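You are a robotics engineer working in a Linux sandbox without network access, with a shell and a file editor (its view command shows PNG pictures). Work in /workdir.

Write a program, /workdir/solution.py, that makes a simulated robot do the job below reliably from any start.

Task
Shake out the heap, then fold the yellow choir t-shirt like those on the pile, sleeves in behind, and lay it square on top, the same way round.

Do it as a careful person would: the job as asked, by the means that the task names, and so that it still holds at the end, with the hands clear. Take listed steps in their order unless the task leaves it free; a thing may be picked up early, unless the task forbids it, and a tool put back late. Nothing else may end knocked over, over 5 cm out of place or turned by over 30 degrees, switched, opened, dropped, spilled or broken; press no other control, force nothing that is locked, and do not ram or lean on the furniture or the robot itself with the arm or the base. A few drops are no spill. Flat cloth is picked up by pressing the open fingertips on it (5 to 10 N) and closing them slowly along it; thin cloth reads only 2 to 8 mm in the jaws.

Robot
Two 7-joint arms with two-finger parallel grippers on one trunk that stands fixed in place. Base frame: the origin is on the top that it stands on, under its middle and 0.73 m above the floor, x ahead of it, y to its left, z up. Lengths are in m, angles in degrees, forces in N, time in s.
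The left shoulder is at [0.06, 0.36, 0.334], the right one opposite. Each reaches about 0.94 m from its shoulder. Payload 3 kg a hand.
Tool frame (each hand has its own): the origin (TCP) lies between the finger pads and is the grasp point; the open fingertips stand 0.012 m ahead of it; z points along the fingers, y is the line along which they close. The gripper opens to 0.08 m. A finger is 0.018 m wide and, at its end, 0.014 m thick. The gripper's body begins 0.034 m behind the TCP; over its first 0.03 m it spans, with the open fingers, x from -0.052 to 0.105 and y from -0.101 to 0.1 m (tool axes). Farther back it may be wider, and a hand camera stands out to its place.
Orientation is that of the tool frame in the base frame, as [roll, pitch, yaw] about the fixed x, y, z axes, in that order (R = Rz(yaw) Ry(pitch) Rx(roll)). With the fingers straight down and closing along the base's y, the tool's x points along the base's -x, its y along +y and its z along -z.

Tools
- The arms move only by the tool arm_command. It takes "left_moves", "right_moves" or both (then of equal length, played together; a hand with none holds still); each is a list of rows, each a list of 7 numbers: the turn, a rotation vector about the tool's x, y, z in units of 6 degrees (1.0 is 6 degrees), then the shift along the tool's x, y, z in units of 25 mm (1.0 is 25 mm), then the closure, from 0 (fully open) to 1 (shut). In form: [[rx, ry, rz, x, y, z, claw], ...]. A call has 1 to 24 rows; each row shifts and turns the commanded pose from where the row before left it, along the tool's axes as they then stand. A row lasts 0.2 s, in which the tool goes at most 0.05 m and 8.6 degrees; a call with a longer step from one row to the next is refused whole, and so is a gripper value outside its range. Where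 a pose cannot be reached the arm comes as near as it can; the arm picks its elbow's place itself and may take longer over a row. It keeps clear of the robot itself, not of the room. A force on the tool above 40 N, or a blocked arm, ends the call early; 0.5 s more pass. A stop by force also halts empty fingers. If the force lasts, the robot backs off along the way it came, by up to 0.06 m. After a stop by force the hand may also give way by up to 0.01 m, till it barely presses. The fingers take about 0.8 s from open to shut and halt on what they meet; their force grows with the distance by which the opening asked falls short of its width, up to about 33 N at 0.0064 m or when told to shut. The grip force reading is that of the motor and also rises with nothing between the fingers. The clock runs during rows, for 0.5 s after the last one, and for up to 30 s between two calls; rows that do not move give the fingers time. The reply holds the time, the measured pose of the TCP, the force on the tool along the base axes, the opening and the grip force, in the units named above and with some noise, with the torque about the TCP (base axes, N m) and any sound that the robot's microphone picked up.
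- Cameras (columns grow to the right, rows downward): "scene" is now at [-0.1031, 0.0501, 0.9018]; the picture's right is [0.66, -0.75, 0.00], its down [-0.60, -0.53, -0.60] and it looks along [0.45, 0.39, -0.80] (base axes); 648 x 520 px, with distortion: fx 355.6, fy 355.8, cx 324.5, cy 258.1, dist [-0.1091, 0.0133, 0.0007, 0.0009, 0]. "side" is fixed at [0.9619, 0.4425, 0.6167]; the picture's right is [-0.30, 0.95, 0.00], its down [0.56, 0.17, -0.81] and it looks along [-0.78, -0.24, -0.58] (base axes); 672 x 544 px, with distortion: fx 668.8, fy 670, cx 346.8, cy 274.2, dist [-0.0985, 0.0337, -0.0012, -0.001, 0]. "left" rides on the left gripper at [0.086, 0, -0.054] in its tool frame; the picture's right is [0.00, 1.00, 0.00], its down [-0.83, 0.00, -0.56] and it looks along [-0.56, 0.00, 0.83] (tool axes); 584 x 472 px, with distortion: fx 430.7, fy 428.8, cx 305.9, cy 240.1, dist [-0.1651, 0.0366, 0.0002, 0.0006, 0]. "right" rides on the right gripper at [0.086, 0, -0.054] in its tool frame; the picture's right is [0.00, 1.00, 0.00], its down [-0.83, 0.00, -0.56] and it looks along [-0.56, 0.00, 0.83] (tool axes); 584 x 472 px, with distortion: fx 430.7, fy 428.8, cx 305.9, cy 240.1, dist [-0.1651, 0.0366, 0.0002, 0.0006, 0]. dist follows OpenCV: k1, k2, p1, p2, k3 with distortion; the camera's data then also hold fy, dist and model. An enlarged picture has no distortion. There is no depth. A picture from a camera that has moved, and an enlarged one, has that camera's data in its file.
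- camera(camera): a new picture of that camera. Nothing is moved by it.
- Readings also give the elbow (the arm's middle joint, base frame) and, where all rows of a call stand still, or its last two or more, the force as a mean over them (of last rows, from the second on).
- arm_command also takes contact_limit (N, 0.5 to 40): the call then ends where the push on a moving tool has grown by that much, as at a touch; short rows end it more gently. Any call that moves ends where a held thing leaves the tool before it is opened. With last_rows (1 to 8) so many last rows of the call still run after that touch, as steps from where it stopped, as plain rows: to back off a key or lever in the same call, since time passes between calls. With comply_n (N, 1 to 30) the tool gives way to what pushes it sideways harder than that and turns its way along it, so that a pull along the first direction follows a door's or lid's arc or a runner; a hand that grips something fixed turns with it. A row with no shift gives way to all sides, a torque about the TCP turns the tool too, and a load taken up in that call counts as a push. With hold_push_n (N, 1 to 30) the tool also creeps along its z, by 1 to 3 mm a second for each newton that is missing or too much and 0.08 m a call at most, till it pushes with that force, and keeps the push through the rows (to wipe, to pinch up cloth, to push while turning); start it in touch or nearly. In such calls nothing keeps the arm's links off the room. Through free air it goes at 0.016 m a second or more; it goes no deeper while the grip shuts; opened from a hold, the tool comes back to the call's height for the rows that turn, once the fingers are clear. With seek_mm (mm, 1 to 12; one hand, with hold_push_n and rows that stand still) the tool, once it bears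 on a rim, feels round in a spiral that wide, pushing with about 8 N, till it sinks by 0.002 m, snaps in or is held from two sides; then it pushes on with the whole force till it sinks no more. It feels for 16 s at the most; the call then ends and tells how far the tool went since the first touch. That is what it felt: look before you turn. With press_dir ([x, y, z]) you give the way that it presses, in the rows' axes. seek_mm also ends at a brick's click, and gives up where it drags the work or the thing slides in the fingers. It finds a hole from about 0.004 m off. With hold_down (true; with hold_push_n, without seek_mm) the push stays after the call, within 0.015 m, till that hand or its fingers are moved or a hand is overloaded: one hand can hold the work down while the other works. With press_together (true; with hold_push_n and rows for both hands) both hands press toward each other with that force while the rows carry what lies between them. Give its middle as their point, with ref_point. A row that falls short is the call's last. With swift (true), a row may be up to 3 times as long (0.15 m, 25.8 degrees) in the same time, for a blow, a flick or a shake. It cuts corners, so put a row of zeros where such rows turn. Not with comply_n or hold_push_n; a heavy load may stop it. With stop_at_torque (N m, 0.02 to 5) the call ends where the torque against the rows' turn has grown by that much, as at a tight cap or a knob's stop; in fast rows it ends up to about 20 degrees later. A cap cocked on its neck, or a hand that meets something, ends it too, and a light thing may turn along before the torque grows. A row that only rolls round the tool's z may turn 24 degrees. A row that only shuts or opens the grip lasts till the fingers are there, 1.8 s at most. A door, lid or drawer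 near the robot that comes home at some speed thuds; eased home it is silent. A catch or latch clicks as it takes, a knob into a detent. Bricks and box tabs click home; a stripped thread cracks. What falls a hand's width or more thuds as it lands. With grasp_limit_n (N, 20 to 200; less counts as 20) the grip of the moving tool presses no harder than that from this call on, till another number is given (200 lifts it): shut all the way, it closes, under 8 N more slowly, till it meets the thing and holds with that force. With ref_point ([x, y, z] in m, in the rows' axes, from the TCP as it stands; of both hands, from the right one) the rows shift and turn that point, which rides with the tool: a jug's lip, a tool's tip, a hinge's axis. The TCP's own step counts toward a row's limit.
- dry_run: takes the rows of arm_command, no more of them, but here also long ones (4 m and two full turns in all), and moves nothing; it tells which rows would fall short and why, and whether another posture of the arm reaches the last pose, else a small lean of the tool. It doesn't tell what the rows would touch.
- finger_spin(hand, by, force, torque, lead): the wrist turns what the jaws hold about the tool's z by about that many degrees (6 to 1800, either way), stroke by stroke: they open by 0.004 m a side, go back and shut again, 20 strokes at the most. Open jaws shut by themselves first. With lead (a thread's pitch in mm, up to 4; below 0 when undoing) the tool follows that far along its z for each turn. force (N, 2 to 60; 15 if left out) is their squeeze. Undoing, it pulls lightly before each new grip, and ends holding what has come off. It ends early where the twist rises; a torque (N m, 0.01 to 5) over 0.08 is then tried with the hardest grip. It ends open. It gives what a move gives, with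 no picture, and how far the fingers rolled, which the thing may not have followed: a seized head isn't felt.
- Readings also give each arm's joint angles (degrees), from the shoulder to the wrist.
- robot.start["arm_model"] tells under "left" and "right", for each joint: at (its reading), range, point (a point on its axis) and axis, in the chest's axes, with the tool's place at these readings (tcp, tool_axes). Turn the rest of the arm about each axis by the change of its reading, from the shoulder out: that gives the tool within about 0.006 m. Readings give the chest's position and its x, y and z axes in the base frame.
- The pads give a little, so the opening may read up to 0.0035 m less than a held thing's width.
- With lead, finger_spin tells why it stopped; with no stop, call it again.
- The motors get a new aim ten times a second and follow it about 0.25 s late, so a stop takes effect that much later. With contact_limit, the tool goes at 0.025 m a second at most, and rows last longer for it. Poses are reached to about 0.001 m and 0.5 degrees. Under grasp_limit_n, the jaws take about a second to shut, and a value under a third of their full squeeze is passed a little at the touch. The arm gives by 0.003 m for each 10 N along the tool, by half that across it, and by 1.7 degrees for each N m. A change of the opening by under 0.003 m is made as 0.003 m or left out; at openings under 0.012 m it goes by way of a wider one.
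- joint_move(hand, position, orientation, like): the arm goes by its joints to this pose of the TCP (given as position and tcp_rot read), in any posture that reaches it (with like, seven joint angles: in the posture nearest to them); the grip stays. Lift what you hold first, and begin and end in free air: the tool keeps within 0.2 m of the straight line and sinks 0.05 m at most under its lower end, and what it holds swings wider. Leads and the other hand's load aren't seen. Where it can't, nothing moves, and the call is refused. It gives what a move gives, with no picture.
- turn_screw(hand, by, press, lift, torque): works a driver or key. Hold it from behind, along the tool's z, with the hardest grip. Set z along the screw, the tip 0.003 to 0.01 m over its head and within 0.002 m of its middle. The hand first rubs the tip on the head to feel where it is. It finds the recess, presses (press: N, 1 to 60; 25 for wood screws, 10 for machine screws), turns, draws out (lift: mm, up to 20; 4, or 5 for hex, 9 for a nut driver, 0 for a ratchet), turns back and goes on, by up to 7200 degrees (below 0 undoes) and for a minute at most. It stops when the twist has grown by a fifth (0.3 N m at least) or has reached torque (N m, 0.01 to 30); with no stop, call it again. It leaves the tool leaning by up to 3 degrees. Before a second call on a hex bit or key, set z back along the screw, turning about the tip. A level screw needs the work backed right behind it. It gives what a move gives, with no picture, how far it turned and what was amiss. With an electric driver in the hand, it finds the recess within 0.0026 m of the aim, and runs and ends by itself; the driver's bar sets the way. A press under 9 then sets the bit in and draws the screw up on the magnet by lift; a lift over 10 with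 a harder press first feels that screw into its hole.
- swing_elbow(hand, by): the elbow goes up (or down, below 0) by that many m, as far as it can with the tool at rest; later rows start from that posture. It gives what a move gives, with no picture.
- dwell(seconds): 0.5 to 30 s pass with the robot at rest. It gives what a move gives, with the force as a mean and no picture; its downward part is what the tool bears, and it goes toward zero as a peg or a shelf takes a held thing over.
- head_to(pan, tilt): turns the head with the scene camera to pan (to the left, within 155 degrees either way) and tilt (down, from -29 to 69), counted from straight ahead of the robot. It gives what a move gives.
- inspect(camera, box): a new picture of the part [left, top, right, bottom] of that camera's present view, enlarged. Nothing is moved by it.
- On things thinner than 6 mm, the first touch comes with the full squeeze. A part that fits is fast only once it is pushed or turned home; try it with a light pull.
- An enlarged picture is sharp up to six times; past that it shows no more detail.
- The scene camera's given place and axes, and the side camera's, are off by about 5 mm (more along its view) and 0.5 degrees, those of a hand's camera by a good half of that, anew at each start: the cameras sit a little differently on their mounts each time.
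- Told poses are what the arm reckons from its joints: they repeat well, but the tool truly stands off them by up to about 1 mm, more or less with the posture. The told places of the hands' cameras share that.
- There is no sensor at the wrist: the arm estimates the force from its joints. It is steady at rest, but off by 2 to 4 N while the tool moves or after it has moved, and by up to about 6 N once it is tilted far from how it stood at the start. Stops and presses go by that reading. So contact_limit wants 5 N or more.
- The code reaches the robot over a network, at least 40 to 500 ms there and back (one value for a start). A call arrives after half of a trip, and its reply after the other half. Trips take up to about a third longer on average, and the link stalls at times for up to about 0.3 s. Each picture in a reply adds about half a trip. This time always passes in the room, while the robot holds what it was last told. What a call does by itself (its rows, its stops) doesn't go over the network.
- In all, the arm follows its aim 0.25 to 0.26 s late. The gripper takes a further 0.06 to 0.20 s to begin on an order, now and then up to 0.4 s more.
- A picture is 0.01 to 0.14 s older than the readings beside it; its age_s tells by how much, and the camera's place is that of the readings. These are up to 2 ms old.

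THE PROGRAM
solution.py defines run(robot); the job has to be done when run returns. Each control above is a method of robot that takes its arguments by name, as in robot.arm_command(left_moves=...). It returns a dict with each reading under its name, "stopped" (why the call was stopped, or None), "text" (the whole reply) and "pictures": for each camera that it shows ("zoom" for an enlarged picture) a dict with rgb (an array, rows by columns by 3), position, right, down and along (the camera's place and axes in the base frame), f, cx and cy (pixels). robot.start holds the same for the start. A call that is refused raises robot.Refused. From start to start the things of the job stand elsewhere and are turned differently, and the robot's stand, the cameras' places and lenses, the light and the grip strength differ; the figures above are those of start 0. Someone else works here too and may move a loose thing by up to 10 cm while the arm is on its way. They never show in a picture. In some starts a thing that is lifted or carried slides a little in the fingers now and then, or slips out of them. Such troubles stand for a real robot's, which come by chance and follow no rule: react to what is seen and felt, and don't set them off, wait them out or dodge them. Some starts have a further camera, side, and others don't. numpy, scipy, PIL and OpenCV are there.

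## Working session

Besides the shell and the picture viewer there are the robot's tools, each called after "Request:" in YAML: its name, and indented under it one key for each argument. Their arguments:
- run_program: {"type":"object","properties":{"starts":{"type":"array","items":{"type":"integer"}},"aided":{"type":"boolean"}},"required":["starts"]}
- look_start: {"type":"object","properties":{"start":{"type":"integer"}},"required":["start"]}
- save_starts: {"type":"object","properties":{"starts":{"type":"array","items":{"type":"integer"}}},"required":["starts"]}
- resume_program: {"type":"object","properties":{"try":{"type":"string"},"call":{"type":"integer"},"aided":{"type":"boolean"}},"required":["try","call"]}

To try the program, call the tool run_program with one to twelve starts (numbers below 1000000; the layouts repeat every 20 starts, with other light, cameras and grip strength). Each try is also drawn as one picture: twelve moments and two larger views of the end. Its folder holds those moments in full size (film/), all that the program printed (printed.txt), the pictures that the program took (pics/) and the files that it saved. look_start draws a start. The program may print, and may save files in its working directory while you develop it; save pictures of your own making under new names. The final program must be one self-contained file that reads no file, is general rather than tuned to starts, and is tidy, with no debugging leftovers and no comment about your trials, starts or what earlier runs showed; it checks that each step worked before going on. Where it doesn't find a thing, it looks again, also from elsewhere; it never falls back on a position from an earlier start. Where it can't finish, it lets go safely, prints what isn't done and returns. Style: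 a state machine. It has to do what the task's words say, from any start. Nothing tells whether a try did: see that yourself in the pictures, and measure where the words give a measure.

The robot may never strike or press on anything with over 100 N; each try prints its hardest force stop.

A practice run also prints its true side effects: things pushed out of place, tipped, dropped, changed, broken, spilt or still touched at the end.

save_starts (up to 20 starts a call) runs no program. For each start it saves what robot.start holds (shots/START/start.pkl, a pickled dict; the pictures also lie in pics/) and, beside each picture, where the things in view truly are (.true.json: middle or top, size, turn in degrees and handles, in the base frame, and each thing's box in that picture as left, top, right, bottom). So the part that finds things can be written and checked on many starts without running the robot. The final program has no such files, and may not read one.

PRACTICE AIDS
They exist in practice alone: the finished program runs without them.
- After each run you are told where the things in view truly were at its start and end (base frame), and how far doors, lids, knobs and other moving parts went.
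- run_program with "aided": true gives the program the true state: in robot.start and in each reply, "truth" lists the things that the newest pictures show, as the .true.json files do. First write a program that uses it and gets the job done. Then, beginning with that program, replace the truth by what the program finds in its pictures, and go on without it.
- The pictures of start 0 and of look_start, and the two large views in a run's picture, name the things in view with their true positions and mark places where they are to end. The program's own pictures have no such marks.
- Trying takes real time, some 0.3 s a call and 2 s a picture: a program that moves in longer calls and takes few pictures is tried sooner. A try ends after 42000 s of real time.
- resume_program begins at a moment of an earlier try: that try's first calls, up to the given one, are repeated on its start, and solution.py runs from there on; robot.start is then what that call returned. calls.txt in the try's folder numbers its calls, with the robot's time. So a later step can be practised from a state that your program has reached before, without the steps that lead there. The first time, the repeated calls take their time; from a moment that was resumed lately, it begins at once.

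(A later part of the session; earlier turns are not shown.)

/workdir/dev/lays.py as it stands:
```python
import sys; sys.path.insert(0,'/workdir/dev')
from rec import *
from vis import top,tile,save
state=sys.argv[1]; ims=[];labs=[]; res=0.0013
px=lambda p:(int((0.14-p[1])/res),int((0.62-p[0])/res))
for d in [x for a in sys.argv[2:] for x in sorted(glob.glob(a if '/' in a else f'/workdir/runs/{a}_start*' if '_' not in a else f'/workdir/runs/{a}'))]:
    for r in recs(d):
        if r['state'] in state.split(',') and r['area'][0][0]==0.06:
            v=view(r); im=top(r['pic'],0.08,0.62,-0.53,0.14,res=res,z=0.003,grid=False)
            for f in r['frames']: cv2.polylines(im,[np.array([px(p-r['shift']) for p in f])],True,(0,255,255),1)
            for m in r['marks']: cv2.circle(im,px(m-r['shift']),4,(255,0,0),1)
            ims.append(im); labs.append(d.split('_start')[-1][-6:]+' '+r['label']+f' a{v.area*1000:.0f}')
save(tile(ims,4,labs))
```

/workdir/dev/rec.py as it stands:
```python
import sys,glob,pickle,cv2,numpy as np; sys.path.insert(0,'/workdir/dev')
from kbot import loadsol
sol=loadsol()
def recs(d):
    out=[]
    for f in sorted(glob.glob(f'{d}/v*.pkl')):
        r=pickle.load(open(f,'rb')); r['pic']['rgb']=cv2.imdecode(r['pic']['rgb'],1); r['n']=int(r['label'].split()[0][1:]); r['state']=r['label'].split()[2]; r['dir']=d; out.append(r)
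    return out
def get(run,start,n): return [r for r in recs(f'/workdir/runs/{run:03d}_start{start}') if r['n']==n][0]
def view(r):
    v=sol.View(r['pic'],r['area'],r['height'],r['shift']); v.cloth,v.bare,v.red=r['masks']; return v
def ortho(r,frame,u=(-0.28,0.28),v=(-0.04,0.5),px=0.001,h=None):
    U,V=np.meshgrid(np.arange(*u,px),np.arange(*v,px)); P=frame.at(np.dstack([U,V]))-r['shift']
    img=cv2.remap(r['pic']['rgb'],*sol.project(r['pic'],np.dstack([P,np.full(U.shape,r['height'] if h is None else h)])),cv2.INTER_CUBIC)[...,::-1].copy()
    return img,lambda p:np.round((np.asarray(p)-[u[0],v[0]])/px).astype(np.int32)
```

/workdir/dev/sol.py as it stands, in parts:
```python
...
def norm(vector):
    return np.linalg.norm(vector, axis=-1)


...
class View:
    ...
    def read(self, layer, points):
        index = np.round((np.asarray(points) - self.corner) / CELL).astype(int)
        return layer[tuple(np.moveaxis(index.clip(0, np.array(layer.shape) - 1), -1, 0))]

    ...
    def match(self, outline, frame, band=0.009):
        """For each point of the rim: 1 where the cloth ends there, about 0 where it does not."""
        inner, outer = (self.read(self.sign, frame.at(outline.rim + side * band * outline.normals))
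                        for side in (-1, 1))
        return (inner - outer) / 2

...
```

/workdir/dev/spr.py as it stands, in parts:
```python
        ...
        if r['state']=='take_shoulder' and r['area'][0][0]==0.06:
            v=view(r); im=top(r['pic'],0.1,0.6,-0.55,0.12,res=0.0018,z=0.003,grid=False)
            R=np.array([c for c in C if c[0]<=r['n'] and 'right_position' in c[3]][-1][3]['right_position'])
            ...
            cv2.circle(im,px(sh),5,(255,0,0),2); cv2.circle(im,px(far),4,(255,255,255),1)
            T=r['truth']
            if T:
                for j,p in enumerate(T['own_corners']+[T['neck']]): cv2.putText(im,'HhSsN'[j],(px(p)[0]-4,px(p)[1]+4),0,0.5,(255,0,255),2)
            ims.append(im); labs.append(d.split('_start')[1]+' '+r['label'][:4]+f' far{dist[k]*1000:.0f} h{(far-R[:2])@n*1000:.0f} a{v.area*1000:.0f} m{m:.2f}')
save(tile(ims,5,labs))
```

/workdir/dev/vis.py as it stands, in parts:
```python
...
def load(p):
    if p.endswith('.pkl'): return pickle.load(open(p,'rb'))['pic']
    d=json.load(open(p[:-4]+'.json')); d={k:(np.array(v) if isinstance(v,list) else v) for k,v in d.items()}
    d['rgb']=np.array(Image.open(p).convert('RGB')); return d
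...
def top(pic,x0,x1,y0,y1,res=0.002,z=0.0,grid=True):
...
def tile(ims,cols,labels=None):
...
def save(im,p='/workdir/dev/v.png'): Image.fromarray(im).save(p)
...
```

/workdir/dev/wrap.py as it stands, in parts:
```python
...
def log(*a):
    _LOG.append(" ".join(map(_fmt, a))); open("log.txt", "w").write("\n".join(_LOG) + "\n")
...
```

```bash
cd /workdir; cat > dev/st.py <<'E'
import pickle,re,sys,glob
for d in [x for a in sys.argv[1:] for x in sorted(glob.glob(f'/workdir/runs/{a}_start*' if '_' not in a else f'/workdir/runs/{a}'))]:
    C=pickle.load(open(d+'/calls.pkl','rb')); out=[]
    for l in open(d+'/log.txt'):
        m=re.match(r'== (\w+) after #(\d+) t=([\d.]+) holding=(.*)',l)
        if m:
            n=int(m[2]); c=[c for c in C if c[0]<=n and 'right_finger_gap' in c[3]]; g=''
            if c and m[1] in('lay','stack'):
                r=c[-1][3]; g='('+' '.join(f"{h[0]}{r[h+'_finger_gap']*1000:.1f}" for h in ('left','right') if h in m[4])+')'
            if m[1] not in('survey','take_second_corner','spread'): out.append(f"{m[1].replace('take_','')}#{n}{g}")
        if 'TROUBLE' in l: out.append('!!'+l.split('(',1)[1][:50].strip())
        if l.startswith('END'): out.append(l.strip())
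    print('---',d.split('/')[-1]); print(' '.join(out))
E
python3 dev/st.py 018; rm dev/v.png; python3 dev/lays.py take_shoulder,assess,take_fold 018_start2 018_start4
```

```text
--- 018_start13
heap#0 hang#9 hang#21 shoulder#36 hem#38 hang#46 shoulder#61 hem#63 hang#68 shoulder#83 lay#88(l4.9 r2.9) assess#93 hem#97 hang#102 shoulder#117 lay#122(l3.2 r3.8) assess#127 hem#131 hang#136 shoulder#151 lay#156(l2.6 r4.3) assess#161 side#165 lay#171(l4.1 r3.8) assess#175 halve#179 fold#188 stack#200(l5.2 r7.2) END done False t 429.8 real 8626.983
--- 018_start18
heap#0 hang#9 hang#21 shoulder#36 lay#41(l3.1 r2.7) assess#46 side#50 lay#56(l2.0 r3.1) assess#60 side#64 lay#70(l4.8 r3.7) assess#74 hem#78 hang#83 shoulder#98 lay#103(l3.1 r3.7) assess#108 hem#112 hang#117 shoulder#132 lay#137(l2.0 r1.7) assess#142 hem#146 hang#151 shoulder#166 lay#171(l2.4 r3.1) assess#176 hem#180 hang#185 shoulder#200 lay#205(l3.4 r2.7) END done False t 427.3 real 9597.547
--- 018_start19
heap#0 hang#9 hang#21 shoulder#36 lay#41(l3.2 r2.4) assess#46 hem#50 hang#55 shoulder#70 lay#75(l3.2 r3.6) assess#80 side#84 lay#90(l5.6 r4.4) assess#94 side#98 lay#104(l3.6 r5.2) assess#108 side#112 lay#118(l4.0 r4.0) assess#122 hang#130 hang#142 shoulder#157 lay#162(l3.2 r2.0) assess#167 hem#171 hang#177 shoulder#192 hem#194 hang#199 shoulder#214 lay#219(l3.2 r2.8) assess#224 side#228 END done False t 435.5 real 9224.304
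--- 018_start2
heap#0 hang#9 hang#21 shoulder#36 lay#41(l2.9 r3.5) assess#46 hang#54 hang#66 shoulder#81 lay#86(l4.3 r3.4) assess#91 heap#95 hang#106 hang#118 !!'the shirt slipped out of the fingers') recover#119 assess#120 heap#122 hang#129 hang#141 shoulder#156 lay#161(l4.1 r3.4) assess#166 hem#170 hang#175 shoulder#190 lay#195(l2.2 r2.0) assess#200 hang#208 hang#220 END done False t 440.1 real 9520.798
--- 018_start4
heap#0 hang#9 hang#21 shoulder#39 lay#44(l5.9 r2.5) assess#49 hem#53 hang#58 shoulder#73 lay#78(l3.6 r3.8) assess#83 heap#87 hang#95 hang#107 shoulder#122 lay#127(l4.0 r2.5) assess#132 side#136 lay#142(l6.3 r3.4) assess#146 halve#150 fold#159 stack#171(l6.5 r6.9) pat#177 check#183 END done True t 320.5 real 7108.114
--- 018_start7
heap#0 hang#9 hang#21 shoulder#36 lay#41(l2.0 r2.4) assess#46 hem#50 hang#55 shoulder#70 hem#72 hang#77 shoulder#92 lay#97(l3.2 r2.8) assess#102 hang#110 hang#122 shoulder#137 hem#139 hang#144 shoulder#159 hem#161 hang#166 shoulder#181 lay#186(l2.8 r1.6) assess#191 heap#195 hang#202 hang#214 shoulder#229 hem#231 hang#236 END done False t 438.3 real 9890.81
```

View /workdir/dev/v.png

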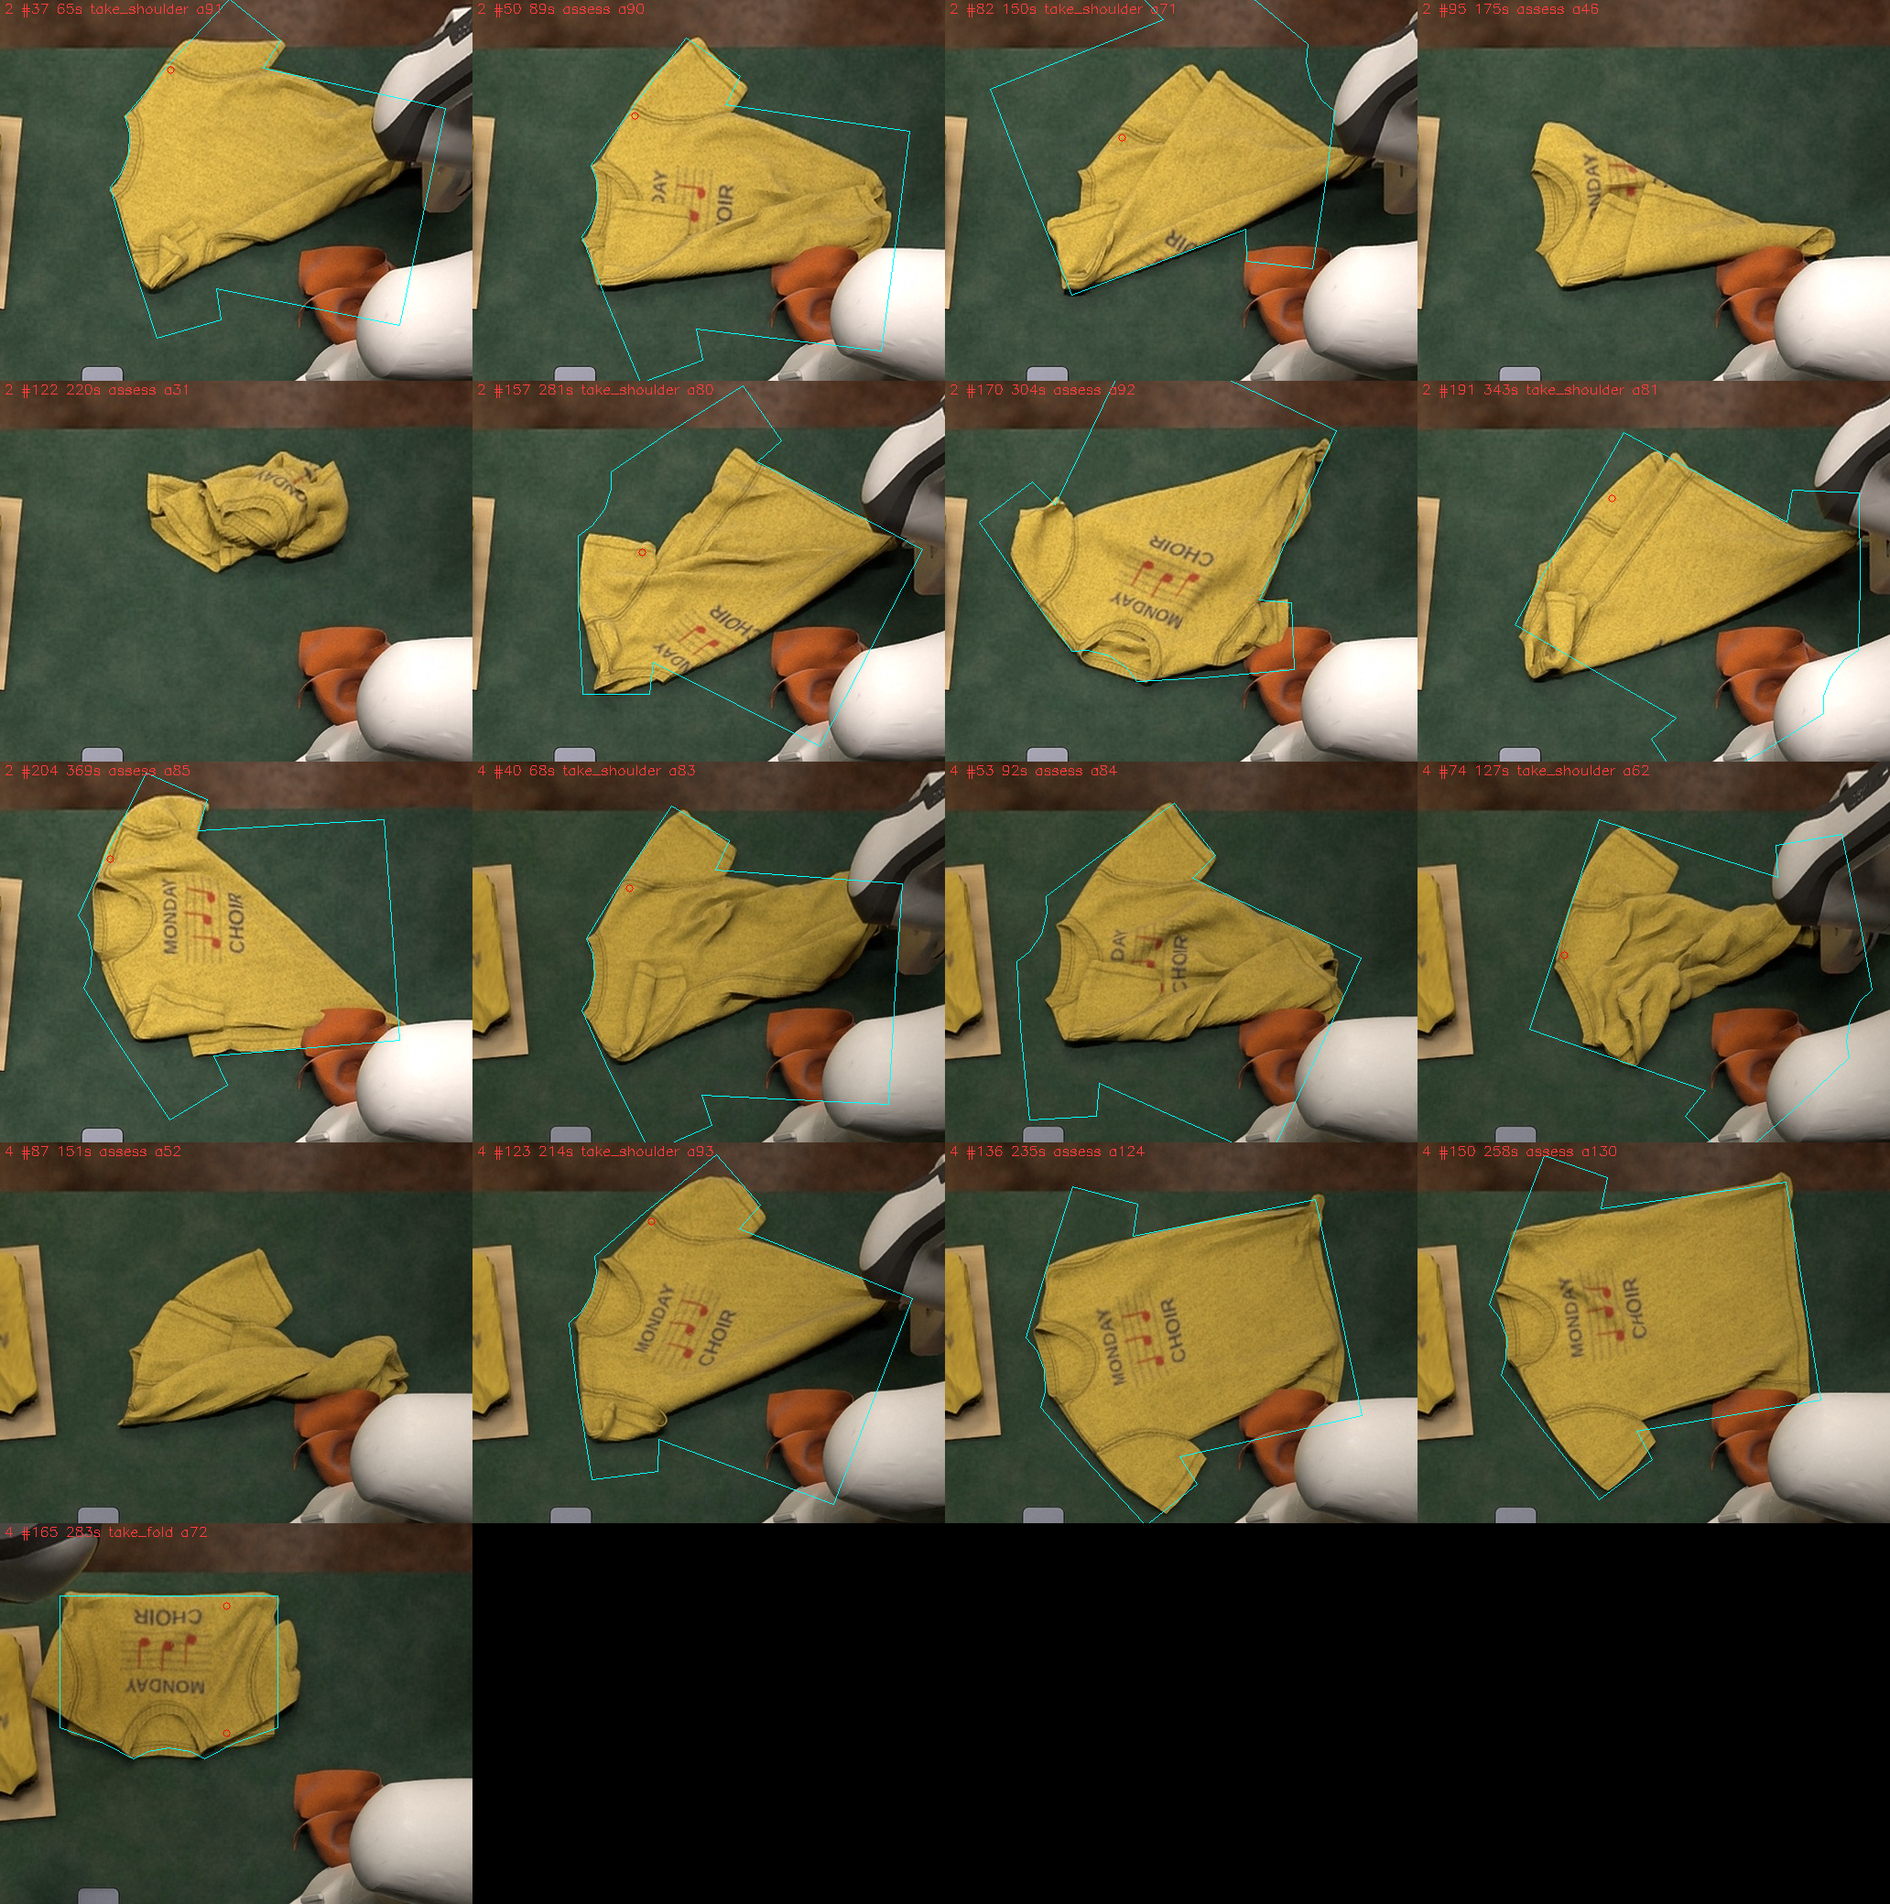

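```bash
cd /workdir; python3 - <<'E'
s=open('dev/lays.py').read()
s=s.replace("res=0.0013","res=0.0018").replace("tile(ims,4,labs)","tile(ims,5,labs)")
s=s.replace("            ims.append(im)","""            T=r['truth']
            if T:
                for j,p in enumerate(T['own_corners']): cv2.putText(im,'HhSs'[j],(px(p)[0]-4,px(p)[1]+4),0,0.5,(255,0,255),2)
            ims.append(im)""").replace("' '+r['label']+f' a{v.area*1000:.0f}'","' '+r['label'].replace('take_','')+f' a{v.area*1000:.0f}'")
open('dev/lays.py','w').write(s)
E
rm dev/v.png; python3 dev/lays.py take_shoulder,assess,take_fold 018_start7 018_start13
```

```text
(no output)
```

View /workdir/dev/v.png

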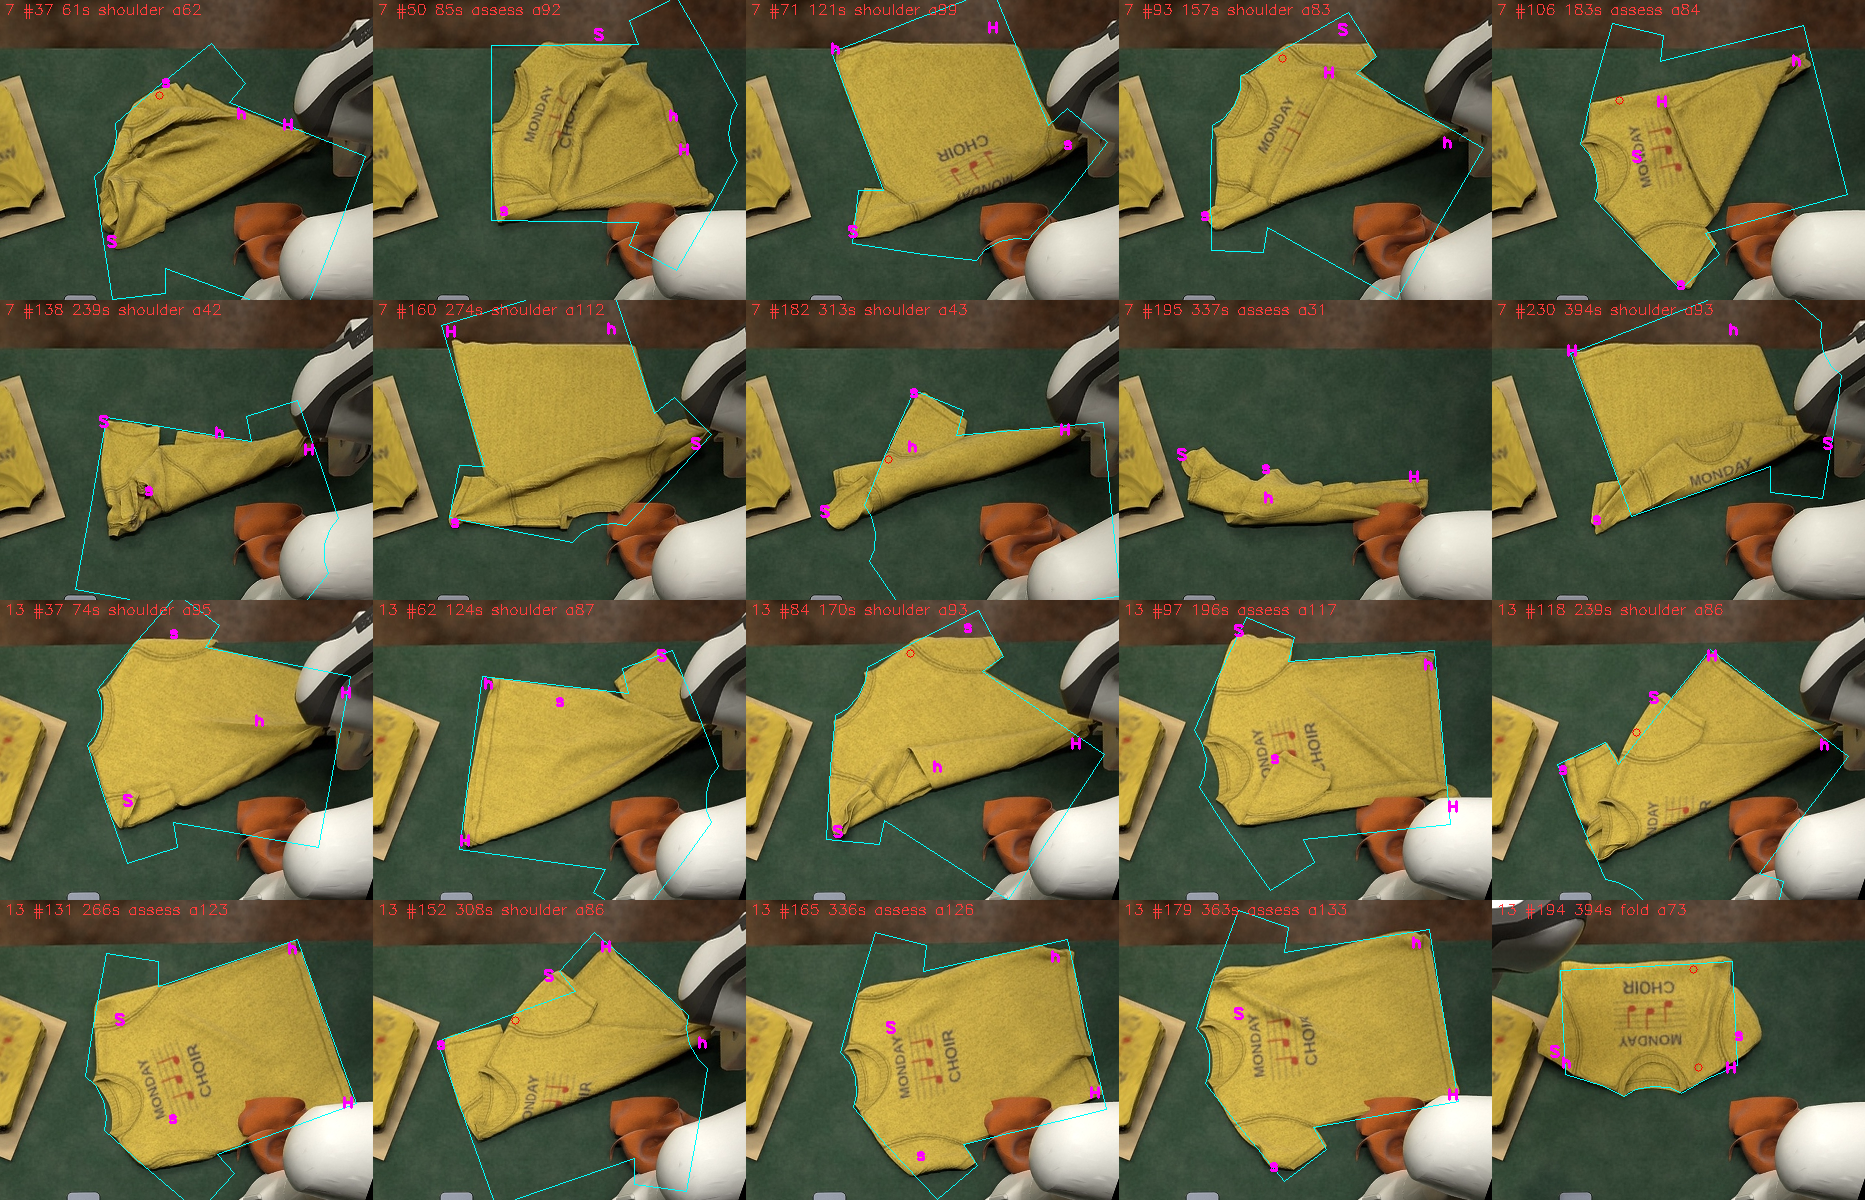

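```bash
cd /workdir; rm dev/v.png; python3 dev/lays.py take_shoulder,assess,take_fold 018_start18 018_start19
```

```text
(no output)
```

View /workdir/dev/v.png

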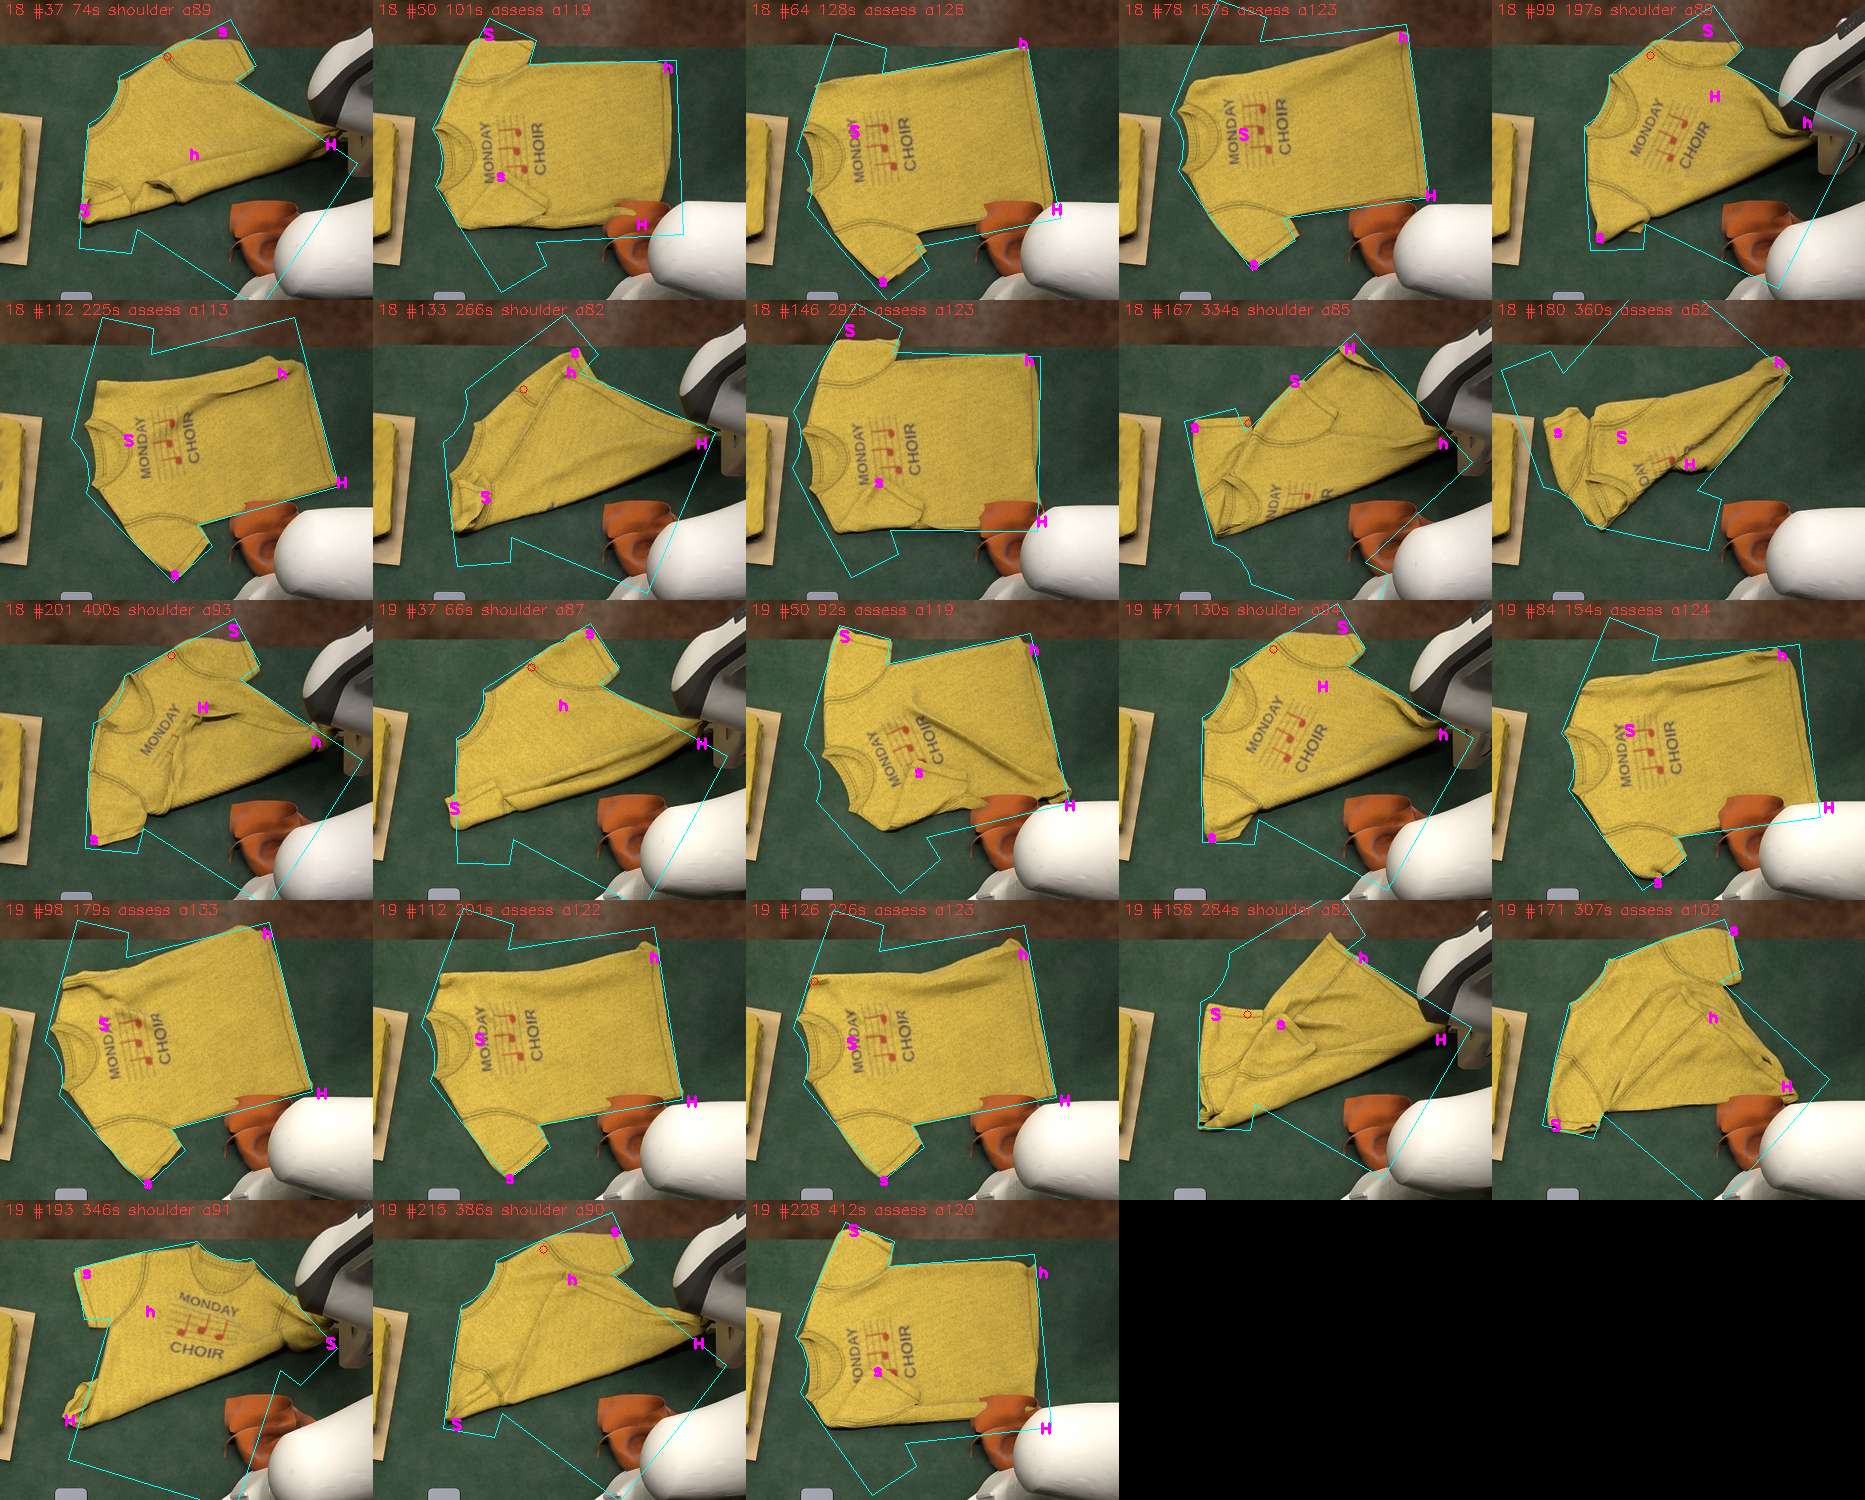

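```bash
cd /workdir; python3 - <<'E'
import sys; sys.path.insert(0,'/workdir/dev')
from rec import *
for d in sorted(glob.glob('runs/01[378]_start*')):
    for r in recs(d):
        T=r['truth']
        if r['state']=='assess' and r['area'][0][0]==0.06 and T and T['lies_open']>0.75:
            c=np.array(T['own_corners']); n=np.array(T['neck'])
            print(d[5:],r['n'],'open',T['lies_open'],'neck-hem %.3f'%np.linalg.norm((c[0]+c[1])/2-n),'hem w %.3f'%np.linalg.norm(c[0]-c[1]),'n-H %.3f n-h %.3f n-S %.3f n-s %.3f'%tuple(np.linalg.norm(c-n,axis=1)))
E
cat > dev/tips.py <<'E'
import sys; sys.path.insert(0,'/workdir/dev')
from rec import *
from vis import top,tile,save
state=sys.argv[1]; ims=[];labs=[]; res=0.0014
px=lambda p:(int((0.06-p[1])/res),int((0.54-p[0])/res))
for d in [x for a in sys.argv[2:] for x in sorted(glob.glob(f'/workdir/runs/{a}_start*' if '_' not in a else f'/workdir/runs/{a}'))]:
    for r in recs(d):
        if r['state'] in state.split(',') and r['area'][0][0]==0.06:
            im=top(r['pic'],0.27,0.54,-0.36,0.06,res=res,z=0.003,grid=False)
            for m in r['marks']: cv2.circle(im,px(m-r['shift']),4,(255,0,0),1)
            T=r['truth']
            if T:
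                for j,p in enumerate(T['own_corners']+[T['neck']]): cv2.putText(im,'HhSsN'[j],(px(p)[0]-4,px(p)[1]+4),0,0.45,(255,0,255),1)
            ims.append(im); labs.append(d.split('_start')[-1]+' '+r['label'].replace('take_','')[:14])
save(tile(ims,6,labs))
E
rm dev/v.png; python3 dev/tips.py hang,take_second_corner 018
```

```text
013_start0 49 open 0.8 neck-hem 0.396 hem w 0.291 n-H 0.415 n-h 0.429 n-S 0.234 n-s 0.094
013_start0 63 open 0.91 neck-hem 0.421 hem w 0.295 n-H 0.455 n-h 0.437 n-S 0.130 n-s 0.206
013_start0 77 open 0.85 neck-hem 0.419 hem w 0.271 n-H 0.456 n-h 0.425 n-S 0.080 n-s 0.254
013_start0 110 open 0.84 neck-hem 0.407 hem w 0.262 n-H 0.451 n-h 0.403 n-S 0.083 n-s 0.248
013_start10 72 open 0.78 neck-hem 0.320 hem w 0.299 n-H 0.317 n-h 0.386 n-S 0.117 n-s 0.242
013_start3 119 open 0.89 neck-hem 0.417 hem w 0.302 n-H 0.453 n-h 0.434 n-S 0.096 n-s 0.218
013_start5 93 open 0.77 neck-hem 0.351 hem w 0.294 n-H 0.400 n-h 0.360 n-S 0.212 n-s 0.106
017_start0 1 open 0.91 neck-hem 0.421 hem w 0.295 n-H 0.455 n-h 0.437 n-S 0.130 n-s 0.206
018_start13 97 open 0.79 neck-hem 0.412 hem w 0.258 n-H 0.434 n-h 0.430 n-S 0.254 n-s 0.112
018_start13 131 open 0.87 neck-hem 0.409 hem w 0.294 n-H 0.433 n-h 0.437 n-S 0.156 n-s 0.123
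018_start13 165 open 0.86 neck-hem 0.408 hem w 0.255 n-H 0.434 n-h 0.422 n-S 0.110 n-s 0.185
018_start13 179 open 0.88 neck-hem 0.411 hem w 0.282 n-H 0.446 n-h 0.423 n-S 0.088 n-s 0.235
018_start18 50 open 0.84 neck-hem 0.377 hem w 0.287 n-H 0.373 n-h 0.432 n-S 0.235 n-s 0.106
018_start18 64 open 0.86 neck-hem 0.410 hem w 0.303 n-H 0.445 n-h 0.430 n-S 0.088 n-s 0.251
018_start18 78 open 0.82 neck-hem 0.410 hem w 0.288 n-H 0.445 n-h 0.425 n-S 0.096 n-s 0.253
018_start18 112 open 0.77 neck-hem 0.390 hem w 0.223 n-H 0.444 n-h 0.364 n-S 0.062 n-s 0.260
018_start18 146 open 0.87 neck-hem 0.401 hem w 0.291 n-H 0.425 n-h 0.428 n-S 0.244 n-s 0.125
018_start19 50 open 0.8 neck-hem 0.375 hem w 0.288 n-H 0.395 n-h 0.408 n-S 0.263 n-s 0.125
018_start19 84 open 0.86 neck-hem 0.406 hem w 0.286 n-H 0.449 n-h 0.411 n-S 0.104 n-s 0.250
018_start19 98 open 0.89 neck-hem 0.410 hem w 0.304 n-H 0.453 n-h 0.420 n-S 0.085 n-s 0.261
018_start19 112 open 0.82 neck-hem 0.410 hem w 0.267 n-H 0.453 n-h 0.409 n-S 0.063 n-s 0.261
018_start19 126 open 0.82 neck-hem 0.411 hem w 0.273 n-H 0.455 n-h 0.409 n-S 0.063 n-s 0.262
018_start19 228 open 0.82 neck-hem 0.410 hem w 0.280 n-H 0.423 n-h 0.442 n-S 0.260 n-s 0.109
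018_start4 136 open 0.82 neck-hem 0.409 hem w 0.256 n-H 0.420 n-h 0.437 n-S 0.110 n-s 0.260
018_start4 150 open 0.86 neck-hem 0.411 hem w 0.284 n-H 0.437 n-h 0.433 n-S 0.097 n-s 0.261
```

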